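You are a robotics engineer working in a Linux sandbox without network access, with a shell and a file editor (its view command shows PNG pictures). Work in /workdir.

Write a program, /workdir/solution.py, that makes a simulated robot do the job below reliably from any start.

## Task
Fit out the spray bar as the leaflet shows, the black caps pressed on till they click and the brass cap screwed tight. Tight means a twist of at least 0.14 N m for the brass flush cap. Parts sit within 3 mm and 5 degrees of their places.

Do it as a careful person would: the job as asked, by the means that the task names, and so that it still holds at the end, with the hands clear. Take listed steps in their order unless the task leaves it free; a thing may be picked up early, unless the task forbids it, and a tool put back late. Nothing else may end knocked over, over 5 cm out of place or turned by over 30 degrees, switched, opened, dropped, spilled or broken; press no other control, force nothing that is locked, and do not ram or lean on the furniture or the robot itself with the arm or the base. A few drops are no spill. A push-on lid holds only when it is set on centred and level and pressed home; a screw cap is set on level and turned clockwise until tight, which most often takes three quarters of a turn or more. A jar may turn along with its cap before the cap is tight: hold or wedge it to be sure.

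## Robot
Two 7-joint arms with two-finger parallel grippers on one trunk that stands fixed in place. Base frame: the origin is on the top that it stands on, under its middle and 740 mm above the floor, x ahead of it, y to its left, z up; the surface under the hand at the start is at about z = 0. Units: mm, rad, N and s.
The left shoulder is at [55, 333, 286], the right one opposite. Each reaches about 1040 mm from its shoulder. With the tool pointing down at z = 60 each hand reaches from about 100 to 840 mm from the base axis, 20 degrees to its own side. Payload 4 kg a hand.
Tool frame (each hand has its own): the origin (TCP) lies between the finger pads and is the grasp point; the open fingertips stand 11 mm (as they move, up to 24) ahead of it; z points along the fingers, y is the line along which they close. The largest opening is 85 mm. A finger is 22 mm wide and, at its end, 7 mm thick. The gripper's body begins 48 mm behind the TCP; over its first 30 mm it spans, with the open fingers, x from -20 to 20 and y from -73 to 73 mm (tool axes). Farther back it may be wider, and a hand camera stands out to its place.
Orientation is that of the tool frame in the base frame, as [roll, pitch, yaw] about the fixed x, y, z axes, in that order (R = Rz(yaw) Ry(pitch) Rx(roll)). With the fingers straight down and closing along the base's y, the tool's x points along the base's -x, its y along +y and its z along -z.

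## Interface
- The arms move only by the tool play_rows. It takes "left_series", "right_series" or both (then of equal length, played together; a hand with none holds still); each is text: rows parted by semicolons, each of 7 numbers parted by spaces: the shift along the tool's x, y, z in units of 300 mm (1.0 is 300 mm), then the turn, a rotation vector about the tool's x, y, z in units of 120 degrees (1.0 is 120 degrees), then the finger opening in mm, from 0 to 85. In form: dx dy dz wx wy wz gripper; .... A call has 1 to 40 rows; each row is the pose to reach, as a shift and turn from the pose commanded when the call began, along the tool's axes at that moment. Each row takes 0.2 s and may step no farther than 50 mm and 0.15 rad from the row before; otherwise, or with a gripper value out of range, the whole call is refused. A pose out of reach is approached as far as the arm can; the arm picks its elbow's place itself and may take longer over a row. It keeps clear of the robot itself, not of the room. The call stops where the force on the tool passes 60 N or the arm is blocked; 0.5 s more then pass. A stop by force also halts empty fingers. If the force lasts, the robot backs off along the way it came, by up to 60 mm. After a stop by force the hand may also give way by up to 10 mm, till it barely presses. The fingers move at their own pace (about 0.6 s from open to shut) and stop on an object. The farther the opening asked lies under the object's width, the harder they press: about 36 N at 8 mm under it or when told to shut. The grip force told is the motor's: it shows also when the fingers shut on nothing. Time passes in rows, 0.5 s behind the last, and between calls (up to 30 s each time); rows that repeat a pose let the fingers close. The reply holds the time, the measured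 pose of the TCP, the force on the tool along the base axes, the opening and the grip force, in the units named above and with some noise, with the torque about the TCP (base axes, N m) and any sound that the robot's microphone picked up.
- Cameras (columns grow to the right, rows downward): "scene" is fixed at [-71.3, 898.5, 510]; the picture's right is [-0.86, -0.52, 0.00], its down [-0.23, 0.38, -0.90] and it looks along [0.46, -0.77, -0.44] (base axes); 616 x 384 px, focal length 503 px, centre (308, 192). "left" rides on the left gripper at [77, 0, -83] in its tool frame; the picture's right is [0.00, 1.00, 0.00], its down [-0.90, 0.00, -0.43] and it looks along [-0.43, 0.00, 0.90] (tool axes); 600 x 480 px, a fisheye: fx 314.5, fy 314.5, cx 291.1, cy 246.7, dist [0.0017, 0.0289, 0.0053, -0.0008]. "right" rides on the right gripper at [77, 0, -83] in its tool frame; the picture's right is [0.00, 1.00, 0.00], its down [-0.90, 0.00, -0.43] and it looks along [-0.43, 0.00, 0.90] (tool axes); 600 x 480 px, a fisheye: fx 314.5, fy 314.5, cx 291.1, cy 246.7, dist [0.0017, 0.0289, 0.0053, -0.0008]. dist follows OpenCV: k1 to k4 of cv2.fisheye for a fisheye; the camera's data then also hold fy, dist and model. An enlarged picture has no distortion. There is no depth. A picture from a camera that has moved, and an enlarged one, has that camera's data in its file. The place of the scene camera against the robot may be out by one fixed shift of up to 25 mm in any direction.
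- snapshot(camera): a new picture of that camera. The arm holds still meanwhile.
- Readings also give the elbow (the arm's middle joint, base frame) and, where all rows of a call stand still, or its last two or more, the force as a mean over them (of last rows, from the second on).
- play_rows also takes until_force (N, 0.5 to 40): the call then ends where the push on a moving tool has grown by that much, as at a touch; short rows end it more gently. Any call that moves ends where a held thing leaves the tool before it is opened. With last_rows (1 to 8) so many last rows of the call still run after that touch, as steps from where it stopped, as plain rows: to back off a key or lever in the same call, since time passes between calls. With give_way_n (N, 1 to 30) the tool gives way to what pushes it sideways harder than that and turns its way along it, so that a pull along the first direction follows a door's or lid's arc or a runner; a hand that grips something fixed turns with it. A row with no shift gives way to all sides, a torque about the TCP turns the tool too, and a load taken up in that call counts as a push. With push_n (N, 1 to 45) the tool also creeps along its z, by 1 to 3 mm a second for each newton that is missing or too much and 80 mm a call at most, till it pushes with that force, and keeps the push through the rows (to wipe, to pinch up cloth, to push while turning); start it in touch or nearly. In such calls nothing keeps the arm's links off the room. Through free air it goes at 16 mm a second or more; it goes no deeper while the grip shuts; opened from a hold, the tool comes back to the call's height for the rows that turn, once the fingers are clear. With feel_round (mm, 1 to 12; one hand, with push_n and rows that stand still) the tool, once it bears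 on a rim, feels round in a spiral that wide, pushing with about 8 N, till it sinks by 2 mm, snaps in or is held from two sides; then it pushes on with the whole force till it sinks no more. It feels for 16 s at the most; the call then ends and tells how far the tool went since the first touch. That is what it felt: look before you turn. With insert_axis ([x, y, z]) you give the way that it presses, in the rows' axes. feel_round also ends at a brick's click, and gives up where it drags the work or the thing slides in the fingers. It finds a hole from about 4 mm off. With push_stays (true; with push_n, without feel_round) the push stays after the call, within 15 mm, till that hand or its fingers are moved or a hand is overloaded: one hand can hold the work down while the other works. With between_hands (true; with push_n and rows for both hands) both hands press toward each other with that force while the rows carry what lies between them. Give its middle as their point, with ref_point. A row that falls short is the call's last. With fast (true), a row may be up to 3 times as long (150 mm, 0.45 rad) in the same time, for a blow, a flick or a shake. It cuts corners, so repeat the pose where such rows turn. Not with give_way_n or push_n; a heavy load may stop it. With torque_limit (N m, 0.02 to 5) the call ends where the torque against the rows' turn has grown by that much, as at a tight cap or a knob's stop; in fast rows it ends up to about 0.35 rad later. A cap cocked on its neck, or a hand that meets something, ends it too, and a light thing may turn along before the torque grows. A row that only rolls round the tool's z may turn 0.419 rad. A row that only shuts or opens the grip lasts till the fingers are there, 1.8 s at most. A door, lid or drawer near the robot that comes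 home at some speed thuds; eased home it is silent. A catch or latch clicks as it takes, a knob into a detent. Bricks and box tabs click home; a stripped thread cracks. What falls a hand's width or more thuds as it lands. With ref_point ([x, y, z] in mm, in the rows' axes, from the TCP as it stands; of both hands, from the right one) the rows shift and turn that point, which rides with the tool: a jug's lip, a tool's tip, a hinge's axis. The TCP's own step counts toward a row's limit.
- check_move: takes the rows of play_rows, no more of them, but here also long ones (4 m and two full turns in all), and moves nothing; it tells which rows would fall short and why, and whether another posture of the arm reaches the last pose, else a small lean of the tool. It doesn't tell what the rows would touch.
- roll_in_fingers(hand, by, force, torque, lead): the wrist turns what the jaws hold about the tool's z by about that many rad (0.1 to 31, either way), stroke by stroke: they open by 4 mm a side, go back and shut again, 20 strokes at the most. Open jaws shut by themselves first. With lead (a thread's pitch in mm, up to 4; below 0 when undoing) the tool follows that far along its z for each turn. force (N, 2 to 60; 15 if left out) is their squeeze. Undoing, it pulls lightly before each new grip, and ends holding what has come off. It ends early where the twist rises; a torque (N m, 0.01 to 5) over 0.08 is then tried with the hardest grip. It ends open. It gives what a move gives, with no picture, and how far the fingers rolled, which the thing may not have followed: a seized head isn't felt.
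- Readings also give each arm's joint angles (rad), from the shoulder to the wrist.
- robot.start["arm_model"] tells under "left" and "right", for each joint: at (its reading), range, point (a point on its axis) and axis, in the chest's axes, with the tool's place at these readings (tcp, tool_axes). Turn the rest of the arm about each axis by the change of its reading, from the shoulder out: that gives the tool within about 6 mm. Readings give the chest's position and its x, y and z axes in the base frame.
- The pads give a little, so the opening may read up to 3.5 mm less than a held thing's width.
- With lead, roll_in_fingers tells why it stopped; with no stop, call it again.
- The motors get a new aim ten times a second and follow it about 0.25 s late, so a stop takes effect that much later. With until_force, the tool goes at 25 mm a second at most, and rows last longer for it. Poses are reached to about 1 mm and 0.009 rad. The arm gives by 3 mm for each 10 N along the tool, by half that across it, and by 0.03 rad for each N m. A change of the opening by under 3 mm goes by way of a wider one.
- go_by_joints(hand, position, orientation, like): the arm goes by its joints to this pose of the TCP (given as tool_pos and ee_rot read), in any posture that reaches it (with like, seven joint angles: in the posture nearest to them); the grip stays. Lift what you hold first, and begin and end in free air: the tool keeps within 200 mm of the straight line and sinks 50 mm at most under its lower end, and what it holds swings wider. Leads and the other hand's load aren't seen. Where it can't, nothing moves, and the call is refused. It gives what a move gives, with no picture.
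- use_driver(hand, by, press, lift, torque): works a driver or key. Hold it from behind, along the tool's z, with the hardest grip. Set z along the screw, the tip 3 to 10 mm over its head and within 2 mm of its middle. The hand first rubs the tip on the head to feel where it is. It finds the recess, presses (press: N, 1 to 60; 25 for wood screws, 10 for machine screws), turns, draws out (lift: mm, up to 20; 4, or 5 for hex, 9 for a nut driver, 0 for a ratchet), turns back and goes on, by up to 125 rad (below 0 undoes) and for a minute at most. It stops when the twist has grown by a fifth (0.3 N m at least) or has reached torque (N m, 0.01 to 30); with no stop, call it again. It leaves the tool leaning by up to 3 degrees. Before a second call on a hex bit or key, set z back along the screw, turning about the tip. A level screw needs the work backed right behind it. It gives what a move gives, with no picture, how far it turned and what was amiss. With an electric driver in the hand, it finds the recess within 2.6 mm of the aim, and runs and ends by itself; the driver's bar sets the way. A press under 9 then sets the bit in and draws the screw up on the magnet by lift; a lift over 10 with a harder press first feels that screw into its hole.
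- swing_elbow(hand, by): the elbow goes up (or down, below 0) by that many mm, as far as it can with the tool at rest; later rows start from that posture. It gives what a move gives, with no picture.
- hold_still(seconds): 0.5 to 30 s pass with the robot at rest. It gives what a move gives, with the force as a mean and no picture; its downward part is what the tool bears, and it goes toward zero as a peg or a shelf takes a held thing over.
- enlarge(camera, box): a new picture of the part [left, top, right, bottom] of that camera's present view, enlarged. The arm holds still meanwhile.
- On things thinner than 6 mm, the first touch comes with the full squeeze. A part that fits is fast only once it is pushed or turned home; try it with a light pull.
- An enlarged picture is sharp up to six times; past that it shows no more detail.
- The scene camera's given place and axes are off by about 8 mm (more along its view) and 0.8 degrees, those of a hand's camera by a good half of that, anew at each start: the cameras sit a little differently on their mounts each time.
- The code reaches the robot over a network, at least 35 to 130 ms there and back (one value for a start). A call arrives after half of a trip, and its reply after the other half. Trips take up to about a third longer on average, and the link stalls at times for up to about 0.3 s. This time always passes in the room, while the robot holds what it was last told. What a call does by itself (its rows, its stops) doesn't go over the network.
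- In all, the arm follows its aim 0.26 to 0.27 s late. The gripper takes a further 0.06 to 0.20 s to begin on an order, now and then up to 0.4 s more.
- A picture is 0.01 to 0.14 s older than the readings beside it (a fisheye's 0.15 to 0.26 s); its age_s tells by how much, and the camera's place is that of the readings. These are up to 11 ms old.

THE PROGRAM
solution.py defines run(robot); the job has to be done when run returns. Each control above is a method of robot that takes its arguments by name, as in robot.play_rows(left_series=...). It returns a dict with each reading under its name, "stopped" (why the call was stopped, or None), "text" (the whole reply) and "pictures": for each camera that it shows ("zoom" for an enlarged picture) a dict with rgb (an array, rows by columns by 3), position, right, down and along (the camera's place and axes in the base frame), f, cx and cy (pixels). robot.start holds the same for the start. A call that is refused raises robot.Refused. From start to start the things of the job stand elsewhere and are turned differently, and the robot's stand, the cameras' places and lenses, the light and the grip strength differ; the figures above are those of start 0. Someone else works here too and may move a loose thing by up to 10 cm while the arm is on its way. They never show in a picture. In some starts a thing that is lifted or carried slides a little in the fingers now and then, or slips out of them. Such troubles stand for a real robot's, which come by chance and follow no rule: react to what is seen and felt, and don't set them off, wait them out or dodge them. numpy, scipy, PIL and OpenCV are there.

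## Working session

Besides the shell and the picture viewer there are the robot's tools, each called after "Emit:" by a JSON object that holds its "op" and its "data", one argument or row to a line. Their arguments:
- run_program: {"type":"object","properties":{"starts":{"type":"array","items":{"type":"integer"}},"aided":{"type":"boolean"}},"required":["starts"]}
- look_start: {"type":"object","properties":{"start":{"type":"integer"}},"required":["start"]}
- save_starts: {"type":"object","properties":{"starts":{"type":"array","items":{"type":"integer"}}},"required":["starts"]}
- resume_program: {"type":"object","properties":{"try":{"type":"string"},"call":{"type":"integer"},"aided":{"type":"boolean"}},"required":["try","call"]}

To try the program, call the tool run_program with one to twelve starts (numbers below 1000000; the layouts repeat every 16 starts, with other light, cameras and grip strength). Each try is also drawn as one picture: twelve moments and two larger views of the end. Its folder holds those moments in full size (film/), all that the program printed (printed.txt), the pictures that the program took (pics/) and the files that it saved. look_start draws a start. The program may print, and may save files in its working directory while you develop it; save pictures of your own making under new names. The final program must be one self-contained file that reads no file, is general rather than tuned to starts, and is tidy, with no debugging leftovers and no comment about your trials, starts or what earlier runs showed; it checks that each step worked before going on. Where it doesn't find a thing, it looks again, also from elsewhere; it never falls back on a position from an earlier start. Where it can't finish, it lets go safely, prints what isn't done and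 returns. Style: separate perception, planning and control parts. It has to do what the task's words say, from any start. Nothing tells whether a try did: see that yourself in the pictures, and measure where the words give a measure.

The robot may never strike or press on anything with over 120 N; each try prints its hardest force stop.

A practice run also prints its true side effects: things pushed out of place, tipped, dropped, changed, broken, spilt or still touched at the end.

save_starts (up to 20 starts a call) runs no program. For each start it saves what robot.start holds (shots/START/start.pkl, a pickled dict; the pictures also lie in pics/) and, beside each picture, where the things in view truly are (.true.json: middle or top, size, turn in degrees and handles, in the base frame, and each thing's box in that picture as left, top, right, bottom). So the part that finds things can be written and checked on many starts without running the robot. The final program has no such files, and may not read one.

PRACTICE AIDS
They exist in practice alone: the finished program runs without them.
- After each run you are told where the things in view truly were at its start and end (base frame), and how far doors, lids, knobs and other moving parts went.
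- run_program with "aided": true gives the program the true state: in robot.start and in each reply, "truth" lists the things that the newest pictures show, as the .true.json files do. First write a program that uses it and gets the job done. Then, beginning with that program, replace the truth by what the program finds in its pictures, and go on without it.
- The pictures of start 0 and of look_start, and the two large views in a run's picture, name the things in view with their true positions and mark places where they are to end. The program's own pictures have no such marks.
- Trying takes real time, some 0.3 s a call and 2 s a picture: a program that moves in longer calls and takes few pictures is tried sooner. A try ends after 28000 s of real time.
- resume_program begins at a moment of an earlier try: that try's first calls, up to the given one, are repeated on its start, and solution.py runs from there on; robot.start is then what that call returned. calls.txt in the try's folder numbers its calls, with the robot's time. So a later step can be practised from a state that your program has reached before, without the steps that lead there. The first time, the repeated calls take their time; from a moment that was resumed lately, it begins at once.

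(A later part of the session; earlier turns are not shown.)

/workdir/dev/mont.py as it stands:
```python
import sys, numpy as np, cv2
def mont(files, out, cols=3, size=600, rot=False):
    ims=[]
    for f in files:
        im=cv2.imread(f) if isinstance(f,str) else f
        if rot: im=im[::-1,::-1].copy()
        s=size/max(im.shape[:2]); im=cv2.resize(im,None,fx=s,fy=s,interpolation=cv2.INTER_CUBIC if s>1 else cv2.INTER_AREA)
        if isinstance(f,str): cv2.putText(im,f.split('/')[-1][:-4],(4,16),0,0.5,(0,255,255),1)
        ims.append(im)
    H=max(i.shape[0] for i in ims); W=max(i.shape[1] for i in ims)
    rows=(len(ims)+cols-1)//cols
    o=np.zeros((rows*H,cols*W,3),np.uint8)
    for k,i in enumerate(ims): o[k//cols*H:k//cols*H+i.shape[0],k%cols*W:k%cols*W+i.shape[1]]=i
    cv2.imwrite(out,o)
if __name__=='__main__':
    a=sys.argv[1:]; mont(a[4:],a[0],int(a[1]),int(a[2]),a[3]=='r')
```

```bash
cd /workdir; grep -n "find_bar\|orient_bar\|calibrate \|< survey" runs/032_start1002/log.txt runs/031_start1002/log.txt | cut -c1-330 | head -14; grep -n "60 N\|passed" runs/032_start1002/log.txt | cut -c1-300; cat dev/lib.py | head -60; cat dev/t26.py
```

```text
runs/032_start1002/log.txt:23:      find_bar Bar[209.  170.5] 1.5708 3.5s
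runs/032_start1002/log.txt:35:      calibrate (array([ 2.91, -4.71,  5.12, 11.24,  3.78, -2.21]), Bar[214.38 176.89] 1.5734, np.float64(0.15)) 1.9s
runs/032_start1002/log.txt:36:      orient_bar Bar[214.38 176.89] 1.5734 0.0s
runs/032_start1002/log.txt:37:      calibrate (array([ 3.24, -4.9 ,  5.02, 10.37,  2.22, -1.84]), Bar[214.42 176.9 ] 1.5727, np.float64(0.19)) 2.0s
runs/032_start1002/log.txt:51:      calibrate (array([  1.5 ,   0.46, -14.  ,   7.25,  -5.12,  -8.78]), Bar[214.58 175.83] 1.5704, np.float64(0.22)) 2.2s
runs/032_start1002/log.txt:56:< survey ([[-148.0, 779.0], [644.0, 775.0], [-153.0, -513.0], [639.0, -517.0]], [('black cap', 224, 396), ('black cap', 246, 51), ('black cap', 246, 208), ('black cap', 308, 176), ('black cap', 342, 234), ('black cap', 486, 532), ('blue tip', 382, -268), ('blue tip', 382, 47), ('brass cap', 133, -13
runs/032_start1002/log.txt:654:< survey ([[-148.0, 781.0], [644.0, 777.0], [-153.0, -515.0], [639.0, -519.0]], [('black cap', 185, 205), ('black cap', 193, 209), ('black cap', 245, 49), ('black cap', 249, 192), ('brass cap', 132, -132), ('brass cap', 204, 4), ('brass cap', 214, 270), ('brass cap', 223, 312)]) 9.3s
runs/032_start1002/log.txt:829:< survey ([[-352.0, 780.0], [644.0, 776.0], [-357.0, -516.0], [639.0, -520.0]], [('black cap', 175, 202), ('black cap', 185, 205), ('black cap', 221, 28), ('black cap', 249, 37), ('black cap', 252, 225), ('brass cap', 132, -132), ('brass cap', 177, 15), ('brass cap', 198, -2), ('brass cap', 202, 28
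runs/031_start1002/log.txt:23:      find_bar Bar[209.5 124.5] 1.5708 1.9s
runs/031_start1002/log.txt:35:      calibrate (array([ 3.1 , -5.64,  4.86,  6.54,  3.02, -0.76]), Bar[214.44 131.  ] 1.5732, np.float64(0.21)) 1.0s
runs/031_start1002/log.txt:36:      orient_bar Bar[214.44 131.  ] 4.7148 0.0s
runs/031_start1002/log.txt:37:      calibrate (array([ 3.05, -5.81,  4.87,  5.64,  3.18, -0.75]), Bar[214.47 130.98] 4.7144, np.float64(0.23)) 1.0s
runs/031_start1002/log.txt:50:      calibrate (array([  0.99,   0.47, -14.29,   6.99,  -2.12, -10.51]), Bar[214.27 129.64] 4.7134, np.float64(0.25)) 2.2s
runs/031_start1002/log.txt:54:< survey ([[-148.0, 781.0], [644.0, 777.0], [-153.0, -515.0], [639.0, -519.0]], [('black cap', 168, 89), ('black cap', 223, 396), ('black cap', 309, 175), ('black cap', 341, 234), ('black cap', 485, 533), ('blue tip', 383, -270), ('blue tip', 383, 46), ('brass cap', 134, -133), ('red tip', 218, -154
565:446   t=698.3 play l 2  [258.9  49.   32.6] [-0.  29.6  0.4] F [0.4, -1.5, 1.5] T [-0.05, 0.0, -0.03] w 11.6 0.1 q [ 0.4  0.9 -0.4  1.8 -0.   0.9  2.4] {'stopped': 'row 2 : the force on the tool pa', 'stops so far': '1, the hardest at 60 N'}
568:447   t=699.3 play l 1  [259.5  50.1  32.1] [ 0.1 29.5  0.1] F [0.3, 0.8, 2.6] T [-0.01, -0.01, 0.04] w 24.0 0.0 q [ 0.4  0.9 -0.4  1.8 -0.   0.9  2.4] {'stops so far': '1, the hardest at 60 N'}
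569:448   t=701.0 play l 5  [259.   49.5 152.1] [ 0.2 29.4  0.2] F [0.0, -0.1, 0.2] T [0.04, 0.02, -0.01] w 24.0 0.1 q [ 0.3  0.6 -0.5  1.8 -0.1  1.2  2.4] {'stops so far': '1, the hardest at 60 N'}
570:449   t=702.5 play l 4  [259.2  49.7 228.4] [ 0.2 29.4  0.1] F [-0.5, 0.7, 0.4] T [0.02, -0.02, 0.04] w 24.0 0.0 q [ 0.3  0.5 -0.5  1.7 -0.1  1.4  2.4] {'stops so far': '1, the hardest at 60 N'}
573:452   t=705.2 play l 5  [175.6  47.8 151.5] [0.2 0.  0.1] F [-0.3, -0.7, 0.2] T [0.0, -0.03, 0.04] w 50.0 0.0 q [ 0.9  0.3 -0.4  2.2  0.1  0.7  1.8] {'stops so far': '1, the hardest at 60 N'}
578:456   t=717.1 play l 23  [178.5  48.8 151.9] [165.2   9.1   0.1] F [0.7, 0.3, -0.1] T [-0.02, 0.03, -0.02] w 44.1 0.1 q [ 1.4  0.2  0.1  2.3  0.2  0.6 -1.2] {'stops so far': '1, the hardest at 60 N'}
579:457   t=719.2 play l 7  [178.2  51.   70.3] [179.3  10.1  -0.1] F [0.3, -0.6, 0.8] T [-0.01, -0.03, 0.03] w 44.1 0.0 q [ 1.5  0.4  0.2  2.4  0.2  0.3 -1.5] {'stops so far': '1, the hardest at 60 N'}
583:459   t=721.0 play l 1  [178.1  50.8  70.5] [179.3  10.1  -0.1] F [0.5, 0.4, 0.0] T [-0.02, -0.02, 0.02] w 49.8 0.0 q [ 1.5  0.4  0.2  2.4  0.2  0.3 -1.5] {'stops so far': '1, the hardest at 60 N'}
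584:460   t=722.5 play l 4  [177.6  50.3 150.7] [179.3  10.1  -0. ] F [0.5, 0.2, -0.3] T [0.0, 0.01, 0.01] w 49.8 0.1 q [ 1.5  0.2  0.2  2.3  0.2  0.7 -1.5] {'stops so far': '1, the hardest at 60 N'}
585:461   t=724.2 play l 4  [178.2  50.9 228.7] [179.3  10.1  -0. ] F [0.5, 0.0, 0.2] T [-0.02, -0.01, -0.01] w 49.8 0.1 q [ 1.5  0.1  0.2  2.1  0.2  1.  -1.4] {'stops so far': '1, the hardest at 60 N'}
588:464   t=727.1 play l 5  [196.  194.  155.9] [159.2   0.2   0. ] F [-0.2, -0.2, -0.3] T [-0.01, 0.0, -0.03] w 49.8 0.1 q [ 1.2 -0.   0.5  2.5  0.   0.7 -0.5] {'stops so far': '1, the hardest at 60 N'}
593:467   t=749.5 play l 1  [196.1 193.8 155.9] [159.2   0.2  -0.1] F [0.6, 0.3, -0.3] T [-0.01, -0.01, -0.02] w 56.0 0.1 q [ 1.2 -0.   0.5  2.5  0.   0.7 -0.5] {'stops so far': '1, the hardest at 60 N'}
594:468   t=750.7 play l 3  [197.6 196.3 229.9] [159.2   0.3   0. ] F [-1.0, 0.0, -0.1] T [0.01, 0.0, 0.0] w 56.0 0.0 q [ 1.4 -0.2  0.5  2.3  0.1  1.  -0.6] {'stops so far': '1, the hardest at 60 N'}
597:471   t=753.3 play l 4  [251.5 199.2 154.8] [159.1  -0.2   0.2] F [1.0, 0.2, -0.5] T [-0.02, -0.03, -0.02] w 49.9 0.0 q [ 1.2  0.1  0.7  2.4 -0.1  0.7 -0.1] {'stops so far': '1, the hardest at 60 N'}
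602:474   t=770.6 play l 1  [251.4 198.9 154.9] [159.1  -0.5  -0.1] F [0.3, 0.1, -0.3] T [0.0, 0.01, -0.03] w 56.0 0.0 q [ 1.2  0.1  0.7  2.4 -0.1  0.7 -0.1] {'stops so far': '1, the hardest at 60 N'}
603:475   t=771.9 play l 3  [251.9 199.3 231. ] [159.1  -0.4   0. ] F [-0.6, -0.7, 0.1] T [0.03, -0.01, 0.01] w 56.0 0.0 q [ 1.3 -0.1  0.6  2.2  0.1  1.  -0.3] {'stops so far': '1, the hardest at 60 N'}
606:478   t=774.7 play l 5  [254.8  52.1 151.6] [159.2  -0.1  -0.1] F [-0.3, 0.1, 0.1] T [0.01, -0.02, 0.03] w 50.1 0.0 q [ 1.3  0.3  0.5  2.1 -0.2  0.8 -0.4] {'stops so far': '1, the hardest at 60 N'}
611:482   t=782.3 play l 6  [254.5  49.6  62.6] [179.6 -30.    0.3] F [0.1, 0.2, 1.0] T [0.0, 0.01, -0.02] w 44.3 0.1 q [ 0.9  0.8  0.4  1.9 -0.6  1.1 -0.2] {'stops so far': '1, the hardest at 60 N'}
615:485   t=788.9 play l 5  [266.6  47.7  61.8] [157.6 -24.9  -0.3] F [-0.1, -0.5, -0.1] T [0.03, 0.0, 0.02] w 48.2 0.1 q [ 1.   0.8  0.3  1.8 -0.4  1.1 -0.1] {'stops so far': '1, the hardest at 60 N'}
619:488   t=796.4 play l 2  [259.8  42.9  63.1] [156.7 -25.    0.2] F [2.8, 0.0, 2.2] T [-0.08, 0.01, 0.06] w 48.2 0.0 q [ 1.   0.7  0.3  1.8 -0.4  1.1 -0.1] {'stops so far': '1, the hardest at 60 N'}
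623:490   t=798.2 play l 1  [259.2  43.   63. ] [156.7 -25.    0.3] F [2.7, 0.3, 3.4] T [-0.04, 0.06, 0.04] w 54.4 0.2 q [ 1.   0.7  0.3  1.8 -0.4  1.1 -0.1] {'stops so far': '1, the hardest at 60 N'}
624:491   t=799.7 play l 4  [258.3  41.5 148.8] [156.7 -24.9   0.2] F [-0.1, -0.1, 0.1] T [-0.02, -0.01, -0.02] w 54.4 0.1 q [ 1.1  0.6  0.4  1.7 -0.3  1.3 -0.1] {'stops so far': '1, the hardest at 60 N'}
625:492   t=801.1 play l 4  [259.4  40.1 230.3] [156.7 -24.8   0.2] F [-0.6, 1.0, 0.4] T [-0.02, 0.0, 0.0] w 54.4 0.0 q [ 1.1  0.5  0.4  1.6 -0.3  1.5 -0.2] {'stops so far': '1, the hardest at 60 N'}
628:495   t=803.9 play l 5  [194.   47.6 155.9] [156.8  -0.4  -0. ] F [0.5, -0.2, 0.1] T [-0.01, 0.0, 0.0] w 50.8 0.2 q [ 1.4  0.2  0.4  2.2 -0.1  0.8 -0.6] {'stops so far': '1, the hardest at 60 N'}
633:498   t=808.3 play l 1  [194.2  47.6 155.7] [156.8  -0.5  -0. ] F [0.0, -0.2, -1.0] T [-0.02, -0.02, 0.0] w 57.1 0.0 q [ 1.4  0.2  0.4  2.2 -0.1  0.8 -0.6] {'stops so far': '1, the hardest at 60 N'}
634:499   t=809.5 play l 3  [192.8  47.2 230. ] [156.8  -0.3   0.2] F [0.3, 0.2, 0.6] T [0.03, 0.01, -0.01] w 57.1 0.0 q [ 1.5  0.1  0.4  2.  -0.1  1.  -0.7] {'stops so far': '1, the hardest at 60 N'}
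637:502   t=814.0 play l 14  [269.3 610.2 342.9] [118.5   0.2  -0. ] F [0.9, -0.5, 0.5] T [0.0, 0.04, -0.01] w 85.4 0.0 q [ 1.4 -1.   1.   1.7  0.9  2.   0.8] {'stops so far': '1, the hardest at 60 N'}
639:505   t=816.4 play l 7  [271.8 370.1 337.1] [118.6  -0.4  -0.3] F [-0.2, -0.4, 0.3] T [-0.03, -0.01, 0.03] w 85.4 0.0 q [ 1.3 -0.6  0.8  2.   0.4  1.6  0.5] {'stops so far': '1, the hardest at 60 N'}
641:508   t=818.9 play l 7  [270.1 130.5 341.3] [118.6  -0.1  -0.1] F [0.7, 0.5, 0.5] T [0.02, 0.01, 0.02] w 85.4 0.1 q [ 1.5 -0.1  0.7  1.8  0.1  1.4  0.2] {'stops so far': '1, the hardest at 60 N'}
643:511   t=821.9 play l 9  [369.7 445.3 377.4] [90.1  0.1  0. ] F [-0.3, -0.4, -0.6] T [0.05, 0.0, -0.01] w 85.4 0.1 q [ 1.6 -0.5  1.3  1.6  0.5  1.7  1.3] {'stops so far': '1, the hardest at 60 N'}
644:512   t=827.6 go_b l 1  [370.2 443.3 379.5] [89.9 -0.1 -0. ] F [-0.8, 0.4, -0.4] T [-0.01, -0.01, 0.01] w 85.4 0.0 q [-0.1  0.   0.3  1.6 -0.   1.5  1.9] {'stops so far': '1, the hardest at 60 N'}
645:514   t=829.8 play r 6  [ 269.1 -609.7  339.5] [-118.6   -0.1   -0.1] F [-0.4, -1.1, 0.4] T [0.01, -0.01, -0.03] w 85.3 0.0 q [-0.5  0.1  0.4  1.7 -0.   1.4  2.1] {'stops so far': '1, the hardest at 60 N'}
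647:517   t=832.1 play r 7  [ 271.4 -370.8  337.8] [-118.5   -0.2   -0.1] F [0.3, 0.1, 0.6] T [-0.01, 0.02, -0.03] w 85.3 0.0 q [-0.2 -0.2 -0.   2.   0.   1.4  1.3] {'stops so far': '1, the hardest at 60 N'}
649:520   t=834.9 play r 7  [ 271.  -129.9  343.5] [-118.6    0.1    0.2] F [0.4, -0.1, 0.2] T [-0.02, 0.0, -0.02] w 85.3 0.1 q [ 0.1 -0.  -0.6  1.8 -0.   1.4  0.4] {'stops so far': '1, the hardest at 60 N'}
656:523   t=846.7 play r 7  [252.   56.2 154.5] [-118.8    0.1    0.1] F [0.3, 0.1, -0.3] T [0.02, 0.01, 0.01] w 50.5 0.2 q [ 0.6  0.6 -0.7  1.8  0.4  1.  -0.4] {'stops so far': '1, the hardest at 60 N'}
661:527   t=854.5 play r 15  [263.7  54.1  60.6] [179.2 -40.2   0.2] F [0.5, -0.6, -0.7] T [0.01, 0.03, 0.03] w 44.5 0.1 q [ 0.5  1.  -0.5  1.4 -0.1  1.2 -0.8] {'stops so far': '1, the hardest at 60 N'}
665:529   t=856.5 play r 1  [263.6  54.1  60.6] [179.2 -40.2   0.2] F [-0.1, -0.6, -0.1] T [0.0, 0.02, 0.0] w 50.4 0.1 q [ 0.5  1.  -0.5  1.4 -0.1  1.2 -0.8] {'stops so far': '1, the hardest at 60 N'}
666:530   t=857.9 play r 4  [262.2  52.  148.5] [179.2 -40.1   0.1] F [-0.9, -1.8, 0.1] T [0.02, -0.02, -0.01] w 50.4 0.0 q [ 0.5  0.9 -0.5  1.4 -0.2  1.4 -0.9] {'stops so far': '1, the hardest at 60 N'}
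667:531   t=859.4 play r 4  [262.8  52.8 231.7] [179.2 -40.    0.1] F [0.7, 0.3, -0.2] T [0.0, 0.01, 0.02] w 50.4 0.1 q [ 0.5  0.8 -0.6  1.3 -0.2  1.6 -0.9] {'stops so far': '1, the hardest at 60 N'}
670:534   t=864.6 play r 15  [ 372.2 -441.4  377.2] [-89.8   0.   -0.2] F [0.0, -0.8, -0.2] T [0.0, -0.03, -0.01] w 50.4 0.0 q [-0.7  0.1 -0.4  1.6  0.   1.5  1.9] {'stops so far': '1, the hardest at 60 N'}
671:536   t=867.7 play l 10  [191.2 170.  149.1] [ 90.1 -12.    0.1] F [0.8, 0.7, -0.9] T [0.05, -0.03, -0.02] w 50.5 0.1 q [ 0.7  0.2 -0.4  2.3  0.2  0.9  0.3] {'stops so far': '1, the hardest at 60 N'}
676:539   t=883.3 play l 1  [191.1 170.  148.9] [ 90.  -12.    0.1] F [-0.4, 0.7, 0.5] T [-0.04, -0.02, -0.01] w 56.4 0.0 q [ 0.7  0.2 -0.4  2.3  0.2  0.9  0.3] {'stops so far': '1, the hardest at 60 N'}
677:540   t=884.1 play l 1  [192.7 169.6 149.9] [ 90.1 -12.    0.1] F [-0.4, 0.6, 0.6] T [-0.03, 0.0, -0.01] w 56.4 0.0 q [ 0.7  0.2 -0.4  2.3  0.2  0.9  0.3] {'stops so far': '1, the hardest at 60 N'}
678:541   t=885.6 play l 4  [192.3 169.4 229.5] [ 90.  -11.8  -0. ] F [-0.4, -0.8, 0.7] T [0.0, -0.02, 0.01] w 56.4 0.0 q [ 0.6  0.  -0.4  2.2  0.1  1.2  0.5] {'stops so far': '1, the hardest at 60 N'}
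681:544   t=888.1 play l 4  [248.7 195.8 155.9] [89.9  0.   0.1] F [-0.6, 0.2, -0.7] T [0.0, 0.02, 0.03] w 50.1 0.1 q [ 0.4  0.1 -0.2  2.4  0.   0.7  0.9] {'stops so far': '1, the hardest at 60 N'}
685:548   t=894.5 play l 9  [369.3 442.  380. ] [90.3  0.   0. ] F [0.4, 0.2, -1.3] T [0.02, -0.02, -0.03] w 50.1 0.0 q [-0.   0.   0.3  1.6 -0.   1.5  1.9] {'stops so far': '1, the hardest at 60 N'}
687:550   t=899.3 play r 18  [259.7 203.1  66.6] [179.9 -40.    0.2] F [0.4, -0.1, 0.4] T [0.06, -0.04, 0.0] w 44.7 0.0 q [ 0.8  1.2 -0.2  0.9 -0.4  1.5 -0.9] {'stops so far': '1, the hardest at 60 N'}
691:553   t=906.3 play r 9  [274.8 207.1  61.2] [147.7 -25.2  -0.2] F [-1.0, 0.0, -0.3] T [0.0, -0.02, 0.02] w 50.1 0.2 q [ 0.9  0.9 -0.1  1.4 -0.5  0.9 -1.2] {'stops so far': '1, the hardest at 60 N'}
695:556   t=923.5 play r 7  [259.4 203.   62.7] [-175.6  -37.8   -0.1] F [0.3, -1.6, 0.2] T [0.04, 0.0, 0.0] w 44.5 0.0 q [ 0.9  1.2 -0.2  0.8 -0.3  1.5 -0.8] {'stops so far': '1, the hardest at 60 N'}
699:558   t=925.3 play r 1  [259.6 202.9  62.6] [-175.7  -37.8   -0.1] F [-0.4, 0.3, 0.1] T [0.01, -0.01, 0.02] w 50.5 0.1 q [ 0.9  1.2 -0.2  0.8 -0.3  1.5 -0.8] {'stops so far': '1, the hardest at 60 N'}
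700:559   t=926.7 play r 4  [259.1 203.5 151.6] [-175.8  -37.7   -0. ] F [-0.3, 0.5, -0.7] T [-0.01, -0.04, 0.01] w 50.5 0.0 q [ 0.9  1.1 -0.2  0.8 -0.3  1.7 -0.9] {'stops so far': '1, the hardest at 60 N'}
701:560   t=928.1 play r 4  [259.5 203.5 229.9] [-175.7  -37.7   -0.1] F [-1.1, -0.1, 0.9] T [-0.03, 0.05, 0.01] w 50.5 0.1 q [ 0.9  1.  -0.2  0.6 -0.3  1.8 -1. ] {'stops so far': '1, the hardest at 60 N'}
704:563   t=931.3 play r 7  [195.6  53.8 150.9] [-175.8   -0.1   -0.4] F [0.0, 1.0, 0.0] T [0.03, -0.01, 0.02] w 50.5 0.0 q [ 1.2  0.4 -0.1  1.9  0.   0.8 -1.2] {'stops so far': '1, the hardest at 60 N'}
709:567   t=945.3 play r 4  [177.1  57.8  67.7] [-175.7   19.9    0.6] F [0.9, -0.5, 0.0] T [-0.02, 0.03, -0.01] w 44.1 0.1 q [ 1.7  0.6  0.3  2.1  0.4  0.5 -1.8] {'stops so far': '1, the hardest at 60 N'}
713:569   t=960.0 play r 1  [177.3  57.7  67.6] [-175.6   19.9    0.6] F [0.4, -0.1, -0.2] T [-0.02, 0.03, -0.01] w 49.9 0.1 q [ 1.7  0.6  0.3  2.1  0.4  0.5 -1.8] {'stops so far': '1, the hardest at 60 N'}
714:570   t=961.4 play r 4  [177.7  57.  151. ] [-175.6   19.9    0.4] F [-0.1, -0.1, 0.9] T [0.01, 0.01, 0.03] w 49.9 0.0 q [ 1.7  0.4  0.2  2.   0.4  0.7 -1.7] {'stops so far': '1, the hardest at 60 N'}
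715:571   t=962.9 play r 4  [177.9  57.  231.1] [-175.6   19.9    0.3] F [-0.2, 0.9, -0.1] T [-0.03, 0.01, -0.03] w 49.9 0.0 q [ 1.7  0.3  0.2  1.9  0.4  1.  -1.6] {'stops so far': '1, the hardest at 60 N'}
718:574   t=965.4 play r 4  [254.8  54.7 155.9] [-175.4   -0.1    0.1] F [-0.8, 0.2, 0.2] T [-0.02, 0.01, 0.0] w 49.9 0.0 q [ 1.1  0.5  0.   1.8 -0.   0.9 -1. ] {'stops so far': '1, the hardest at 60 N'}
723:578   t=984.9 play r 8  [262.1  45.6  60.1] [159.1 -38.   -0.2] F [0.2, -0.9, -0.3] T [0.02, -0.02, 0.0] w 47.4 0.0 q [ 0.6  0.9 -0.2  1.7 -0.5  1.  -0.7] {'stops so far': '1, the hardest at 60 N'}
727:581   t=987.8 play r 3  [266.   38.4  62. ] [151.7 -39.6   0.2] F [0.6, -0.4, -0.1] T [0.0, 0.02, -0.02] w 44.8 0.0 q [ 0.5  0.8 -0.2  1.8 -0.6  1.  -0.7] {'stops so far': '1, the hardest at 60 N'}
731:584   t=995.2 play r 4  [260.7  42.8  63. ] [160.2 -25.2  -0.3] F [0.8, 0.7, -0.1] T [-0.03, 0.01, -0.02] w 48.9 0.1 q [ 0.7  0.7 -0.1  1.8 -0.5  0.9 -0.8] {'stops so far': '1, the hardest at 60 N'}
735:586   t=997.0 play r 1  [260.8  42.6  62.9] [160.5 -25.3  -0.3] F [0.6, 0.3, 0.4] T [0.0, -0.01, -0.03] w 54.7 0.1 q [ 0.7  0.7 -0.1  1.8 -0.5  0.9 -0.8] {'stops so far': '1, the hardest at 60 N'}
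736:587   t=998.5 play r 4  [260.7  43.5 149.3] [160.5 -25.1  -0.4] F [0.0, 0.6, -0.5] T [0.0, 0.05, -0.05] w 54.7 0.0 q [ 0.7  0.6 -0.1  1.7 -0.4  1.1 -0.9] {'stops so far': '1, the hardest at 60 N'}
737:588   t=999.9 play r 4  [261.7  43.5 229.9] [160.5 -25.2  -0.3] F [0.8, 0.7, 0.2] T [0.02, -0.02, -0.01] w 54.7 0.0 q [ 0.7  0.5 -0.1  1.6 -0.4  1.3 -1. ] {'stops so far': '1, the hardest at 60 N'}
740:591   t=1002.9 play r 5  [200.6  47.9 154.4] [160.8  -0.1  -0.1] F [0.6, 0.3, -0.5] T [0.01, -0.01, 0.0] w 50.7 0.1 q [ 1.2  0.4  0.   1.9 -0.   0.8 -1.5] {'stops so far': '1, the hardest at 60 N'}
745:594   t=1007.5 play r 1  [200.7  47.7 154.2] [160.8  -0.1   0. ] F [0.2, 0.2, -0.4] T [0.02, -0.01, -0.02] w 56.8 0.0 q [ 1.2  0.4  0.   1.9 -0.   0.8 -1.5] {'stops so far': '1, the hardest at 60 N'}
746:595   t=1008.9 play r 4  [199.8  47.4 230.7] [160.8  -0.1  -0.1] F [-0.6, 0.0, 0.1] T [-0.01, -0.01, -0.01] w 56.8 0.1 q [ 1.2  0.3  0.   1.8 -0.   1.1 -1.5] {'stops so far': '1, the hardest at 60 N'}
749:598   t=1014.1 play r 16  [ 369.  -442.9  382.2] [-90.4  -0.3  -0.1] F [-0.2, -0.3, 0.0] T [-0.04, -0.05, 0.02] w 56.8 0.0 q [ 1.6 -0.5  1.3  1.6  0.5  1.7  1.3] {'stops so far': '1, the hardest at 60 N'}
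750:599   t=1019.7 go_b r 1  [ 370.1 -443.4  379.5] [-90.1   0.    0. ] F [0.2, 0.9, -0.5] T [-0.04, 0.02, 0.0] w 56.8 0.1 q [-0.1  0.   0.3  1.6 -0.   1.5  1.9] {'stops so far': '1, the hardest at 60 N'}
751:601   t=1022.9 play l 11  [191.3 163.1 149. ] [ 90.2 -11.9  -0. ] F [-1.4, 0.9, -0.4] T [0.0, -0.01, 0.02] w 50.1 0.1 q [ 0.7  0.2 -0.4  2.3  0.2  0.9  0.3] {'stops so far': '1, the hardest at 60 N'}
756:604   t=1037.2 play l 1  [191.6 163.3 149.2] [ 90.2 -11.8  -0. ] F [-0.3, 0.8, 0.5] T [0.01, -0.04, -0.01] w 56.1 0.0 q [ 0.7  0.2 -0.4  2.3  0.2  0.9  0.3] {'stops so far': '1, the hardest at 60 N'}
757:605   t=1038.1 play l 1  [190.9 162.8 150.2] [ 90.2 -11.8  -0.1] F [0.1, 0.5, 0.5] T [0.01, -0.02, 0.04] w 56.1 0.1 q [ 0.7  0.2 -0.4  2.3  0.2  0.9  0.3] {'stops so far': '1, the hardest at 60 N'}
758:606   t=1039.5 play l 4  [190.  163.1 231.6] [ 90.1 -11.9  -0.1] F [0.5, -0.3, -0.9] T [-0.03, 0.03, -0.02] w 56.1 0.0 q [ 0.6  0.  -0.4  2.1  0.1  1.2  0.5] {'stops so far': '1, the hardest at 60 N'}
761:609   t=1041.9 play l 4  [244.5 194.9 151.8] [90.  -0.2 -0. ] F [0.0, 0.5, -0.4] T [-0.03, 0.01, 0.0] w 50.1 0.0 q [ 0.4  0.1 -0.2  2.4  0.   0.7  0.9] {'stops so far': '1, the hardest at 60 N'}
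766:612   t=1057.3 play l 1  [244.5 194.8 151.9] [89.9 -0.2 -0.1] F [1.2, 0.1, -0.2] T [-0.01, -0.04, -0.01] w 55.9 0.1 q [ 0.4  0.1 -0.2  2.4  0.   0.7  0.9] {'stops so far': '1, the hardest at 60 N'}
767:613   t=1058.7 play l 4  [243.  196.5 230.1] [90.  -0.1 -0.1] F [0.0, 0.2, 0.4] T [0.02, 0.01, -0.02] w 55.9 0.1 q [ 0.4 -0.1 -0.2  2.2 -0.   1.   1. ] {'stops so far': '1, the hardest at 60 N'}
770:616   t=1061.3 play l 4  [190.8 162.1 149.6] [ 90.2 -12.    0.3] F [-1.4, 0.5, -1.2] T [-0.06, -0.01, -0.03] w 50.0 0.1 q [ 0.8  0.2 -0.3  2.3  0.2  0.9  0.3] {'stops so far': '1, the hardest at 60 N'}
775:619   t=1080.5 play l 1  [191.  162.  149.8] [ 90.3 -11.9   0.3] F [-0.2, -0.2, -1.0] T [0.0, -0.04, 0.02] w 56.4 0.0 q [ 0.7  0.2 -0.3  2.3  0.2  0.9  0.3] {'stops so far': '1, the hardest at 60 N'}
776:620   t=1081.4 play l 1  [190.9 162.1 150.7] [ 90.3 -11.9   0.3] F [0.7, -0.6, -0.1] T [0.0, -0.01, 0.0] w 56.4 0.0 q [ 0.7  0.2 -0.3  2.3  0.2  0.9  0.3] {'stops so far': '1, the hardest at 60 N'}
777:621   t=1082.9 play l 4  [190.2 161.  228.9] [ 90.3 -11.7   0.2] F [0.0, 0.9, -0.6] T [0.01, 0.01, 0.02] w 56.4 0.0 q [ 0.7  0.  -0.3  2.1  0.1  1.2  0.5] {'stops so far': '1, the hardest at 60 N'}
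780:624   t=1085.5 play l 4  [243.4 194.4 156. ] [90.2 -0.2  0.1] F [0.3, 0.2, 0.3] T [-0.03, 0.03, 0.03] w 50.0 0.0 q [ 0.5  0.1 -0.2  2.4  0.   0.7  0.9] {'stops so far': '1, the hardest at 60 N'}
784:628   t=1092.5 play l 9  [366.7 442.5 379.4] [90.1  0.  -0.1] F [-0.3, 0.0, 0.5] T [0.02, 0.0, -0.01] w 50.0 0.1 q [ 0.   0.   0.4  1.6 -0.   1.5  1.9] {'stops so far': '1, the hardest at 60 N'}
786:630   t=1097.5 play r 18  [260.9 201.9  61.5] [-178.9  -40.     0.1] F [-0.5, 0.0, 0.5] T [-0.05, 0.04, 0.01] w 44.8 0.1 q [ 0.9  1.2  0.   0.9 -0.5  1.6 -0.8] {'stops so far': '1, the hardest at 60 N'}
790:633   t=1102.7 play r 6  [279.5 206.8  63.7] [147.1 -25.2  -0.3] F [-1.0, -0.4, 0.4] T [0.05, 0.02, 0.04] w 50.5 0.0 q [ 1.   0.9  0.1  1.4 -0.7  1.  -1.1] {'stops so far': '1, the hardest at 60 N'}
793:636   t=1137.6 play r 18  [ 370.7 -440.9  381.5] [-89.7  -0.2  -0.1] F [-0.1, 0.5, -0.4] T [-0.06, -0.01, -0.01] w 50.5 0.0 q [-0.2  0.   0.2  1.6 -0.   1.5  1.9] {'stops so far': '1, the hardest at 60 N'}
795:638   t=1141.7 play l 16  [263.6 209.   61.8] [-171.9  -38.1    0.1] F [0.3, -0.2, 0.6] T [-0.01, 0.0, 0.04] w 44.1 0.0 q [ 0.3  0.7  0.1  2.  -0.3  1.1 -0.1] {'stops so far': '1, the hardest at 60 N'}
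799:640   t=1143.7 play l 1  [263.6 209.3  62. ] [-171.5  -38.     0.2] F [0.4, 0.1, 0.0] T [-0.03, 0.03, 0.03] w 50.1 0.1 q [ 0.3  0.7  0.1  2.  -0.3  1.1 -0.1] {'stops so far': '1, the hardest at 60 N'}
800:641   t=1145.2 play l 4  [265.  209.4 150.9] [-171.5  -37.8    0.2] F [-0.2, 0.2, 0.5] T [0.01, -0.02, 0.01] w 50.1 0.0 q [ 0.3  0.5  0.2  2.  -0.3  1.3 -0.1] {'stops so far': '1, the hardest at 60 N'}
801:642   t=1146.8 play l 4  [264.3 209.2 229.8] [-171.5  -38.     0.1] F [0.4, 1.3, -0.2] T [0.03, 0.01, 0.06] w 50.1 0.1 q [ 0.4  0.4  0.2  1.9 -0.3  1.5 -0.2] {'stops so far': '1, the hardest at 60 N'}
804:645   t=1150.4 play l 7  [254.6  52.9 151.7] [-171.7   -0.3   -0. ] F [0.7, 0.3, -1.0] T [-0.01, 0.0, -0.01] w 50.1 0.0 q [ 1.1  0.3  0.1  2.1 -0.1  0.8 -1. ] {'stops so far': '1, the hardest at 60 N'}
809:648   t=1168.7 play l 1  [254.8  53.3 151.8] [-171.6    0.2   -0.1] F [0.5, -0.5, 0.0] T [0.0, 0.0, -0.01] w 56.0 0.0 q [ 1.1  0.3  0.1  2.1 -0.1  0.8 -1. ] {'stops so far': '1, the hardest at 60 N'}
810:649   t=1170.1 play l 4  [254.6  53.  230.7] [-171.6    0.3    0. ] F [0.2, -0.2, -0.6] T [0.02, 0.03, 0.01] w 56.0 0.1 q [ 1.1  0.2  0.1  2.  -0.   1.  -1.1] {'stops so far': '1, the hardest at 60 N'}
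813:652   t=1175.8 play l 18  [480.7 551.3 338.9] [66.9 -0.1  0.4] F [0.0, 1.1, 0.1] T [0.0, 0.04, 0.02] w 85.3 0.0 q [-0.6  0.4 -0.1  1.3  0.1  1.5  2.4] {'stops so far': '1, the hardest at 60 N'}
815:655   t=1178.2 play l 7  [481.9 311.2 340.7] [67.1  0.1 -0.1] F [0.1, -0.3, -0.3] T [-0.04, -0.02, 0.01] w 85.3 0.0 q [-0.1  0.3 -0.3  1.4  0.1  1.4  1.9] {'stops so far': '1, the hardest at 60 N'}
817:658   t=1180.6 play l 7  [482.  70. 339.] [67.1  0.1 -0. ] F [-0.1, 0.1, 0.1] T [0.0, 0.04, 0.0] w 85.3 0.0 q [ 0.3  0.5 -0.4  1.2  0.2  1.5  1.3] {'stops so far': '1, the hardest at 60 N'}
819:661   t=1183.6 play l 10  [368.6 442.1 382.5] [90.  -0.1  0.1] F [-0.4, -0.5, 0.1] T [0.01, 0.0, 0.01] w 85.3 0.0 q [-0.4  0.  -0.   1.6  0.   1.5  1.9] {'stops so far': '1, the hardest at 60 N'}
820:663   t=1185.4 play r 5  [ 479.2 -551.3  341.6] [-67.3   0.2  -0.1] F [-0.1, -0.6, -0.4] T [0.03, -0.03, -0.02] w 85.4 0.0 q [-0.3  0.4  0.2  1.3 -0.1  1.5  2.5] {'stops so far': '1, the hardest at 60 N'}
822:666   t=1187.8 play r 7  [ 479.1 -308.9  337. ] [-66.9  -0.3  -0.1] F [-0.6, -0.3, -0.6] T [-0.02, 0.0, -0.02] w 85.4 0.1 q [ 0.1  0.3  0.1  1.5 -0.   1.4  1.9] {'stops so far': '1, the hardest at 60 N'}
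824:669   t=1190.2 play r 7  [482.  -74.4 341.9] [-67.    0.2   0.1] F [0.4, 0.5, -0.1] T [-0.02, 0.01, -0.01] w 85.4 0.1 q [ 0.5  0.4 -0.1  1.2  0.   1.5  1.4] {'stops so far': '1, the hardest at 60 N'}
831:671   t=1199.4 play r 1  [482.  -74.6 342.9] [-67.    0.3   0.2] F [-0.2, -0.6, 0.0] T [0.02, -0.02, 0.0] w 85.4 0.0 q [ 0.5  0.4 -0.1  1.2  0.   1.5  1.4] {'stops so far': '1, the hardest at 60 N'}
832:673   t=1202.4 play r 10  [ 370.  -441.8  380. ] [-90.3  -0.3   0.1] F [-0.1, -0.2, 0.0] T [-0.02, 0.01, -0.01] w 85.4 0.0 q [-0.1  0.   0.2  1.6 -0.   1.5  1.9] {'stops so far': '1, the hardest at 60 N'}
import glob,pickle,json,time,sys
for f in sorted(glob.glob('/workdir/src/*.py')): exec(compile(open(f).read(),f,'exec'))
from mont import mont
np.set_printoptions(precision=2,suppress=True,linewidth=170)
def draw(view,part,label='',crop=True,gain=1.3):
    c=view.project(part.middle); h=28*view.scale(part.middle); s=400/(2*h)
    M=np.array([[s,0,200-s*c[0]],[0,s,200-s*c[1]]])
    im=cv2.convertScaleAbs(cv2.warpAffine(view.rgb[:,:,::-1].copy(),M,(400,400),flags=cv2.INTER_CUBIC),alpha=gain)
    e=part_edges(view,part,70)
    for p,o in zip(e.pixels,e.on_outline): cv2.circle(im,tuple(np.round((p@M[:,:2].T+M[:,2])*8).astype(int)),10,(255,0,255) if o else (255,255,0),-1,16,3)
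    for i,l in enumerate(label.split('\n')): cv2.putText(im,l,(3,15+16*i),0,.5,(0,255,255),1)
    return im
def truth_of(i):
    T={}
    for c in ('scene','left','right'):
        for t in json.load(open(f'/workdir/shots/{i}/pics/000_{c}.true.json'))['things']: T[(t['name'],tuple(t['centre']))]=t
    return list(T.values())
KIND={'nozzle strainer':'strainer','red nozzle tip':'red tip','blue nozzle tip':'blue tip','yellow nozzle tip':'yellow tip','quick cap':'black cap','brass flush cap':'brass cap'}
def decoded(p): return dict(p,rgb=cv2.imdecode(p['rgb'],-1))
def load(run): return pickle.loads(b''.join(open(f,'rb').read() for f in sorted(glob.glob(f'/workdir/runs/{run}/rec.*'))))
class Lazy(dict):
    def __getitem__(s,n):
        p,*a=dict.__getitem__(s,n); return View(decoded(p),*a)
def rot_of(r,h): return Rotation.from_euler('xyz',r[h+'_ee_rot']).as_matrix()
import re
class Fake:
    Refused=KeyError
    def __init__(s,start): s.start=start
def replay(run):
    """job with mounts from the log, and {call number: View}"""
    start,rec=load(run); job=Job(Fake(start)); V=Lazy()
    for a in job.arms.values(): a.look_around(start)
    log=open(f'/workdir/runs/{run}/log.txt').read().split('\n'); h=None
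    for l in log:
        m=re.search(r"enlarge \{'camera': '(\w+)'",l)
        if m: h=m.group(1)
        if l.strip().startswith('calibrate'):
            x=[float(v) for v in re.findall(r'-?\d+\.\d*',l.replace('float64',''))]
            job.arms[h].camera.mount=np.array(x[:6])/[1,1,1,1e3,1e3,1e3]; job.scene.bar=job.scene.bars[h]=Bar(*x[6:9])
    for i,(n,kw,r) in enumerate(rec):
        if n in('snapshot','enlarge'):
            arm=job.arms[kw['camera']]; p=r['pictures']['zoom' if n=='enlarge' else arm.hand]
            if n=='snapshot' and len(arm.camera.table_tints)<4: arm.camera.learn_table(decoded(p)['rgb'])
            V[i+1]=(p,arm.camera,arm.width,arm.other.outline())
        elif isinstance(r,dict) and 'left_tool_pos' in r: job.arms['left'].readings.update(r)
    return job,V,log
def logged_fits(log,name='locate'):
    n=None
    for l in log:
        m=re.match(r'(\d+) +enlarge',l)
        if m: n=int(m.group(1))
        m=re.search(name+r' Fit\(part=([a-z ]+)\[(.*?)\]\[(.*?)\], quality=([\d.]+)',l)
        if m: yield n,Part(m.group(1),np.array(m.group(2).split(),float),np.array(m.group(3).split(),float)),float(m.group(4))
from lib import *
import os
def state_truth(run):
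    return None
runs=sorted(os.path.basename(r) for r in glob.glob('/workdir/runs/01[6789]_*') if not r.endswith('start108'))
if len(sys.argv)>1: runs=sys.argv[1:]
for run in runs:
    job,V,log=replay(run)
    mark=next(i for i,l in enumerate(log) if 'find_bar' in l)
    first=[int(l.split()[0]) for l in log[:mark] if ' snapshot' in l]
    views=[V[n] for n in first]
    sc=Scene(); sc.find_tall_things(views); b=find_bar(views); sc.bar=job.scene.bar
    sc.survey(views)
    kinds=[p.kind for p in sc.loose]
    cnt={k:kinds.count(k) for k in SHAPES}; want=dict(zip(SHAPES,(5,2,2,1,5,1)))
    later=[int(l.split()[0]) for l in log[mark:] if ' snapshot' in l]
    alarms=[n for n in later if sc.furniture_has_moved(V[n])]
    print(run,'bar err %.1f'%np.linalg.norm(b.origin-sc.bar.origin),'racks',len(sc.racks),'table',sc.table.low[:2].round(),sc.table.high[:2].round(),{k:cnt[k]-want[k] for k in cnt if cnt[k]!=want[k]},'alarms',len(alarms),'/',len(later),alarms[:4],flush=True)
```

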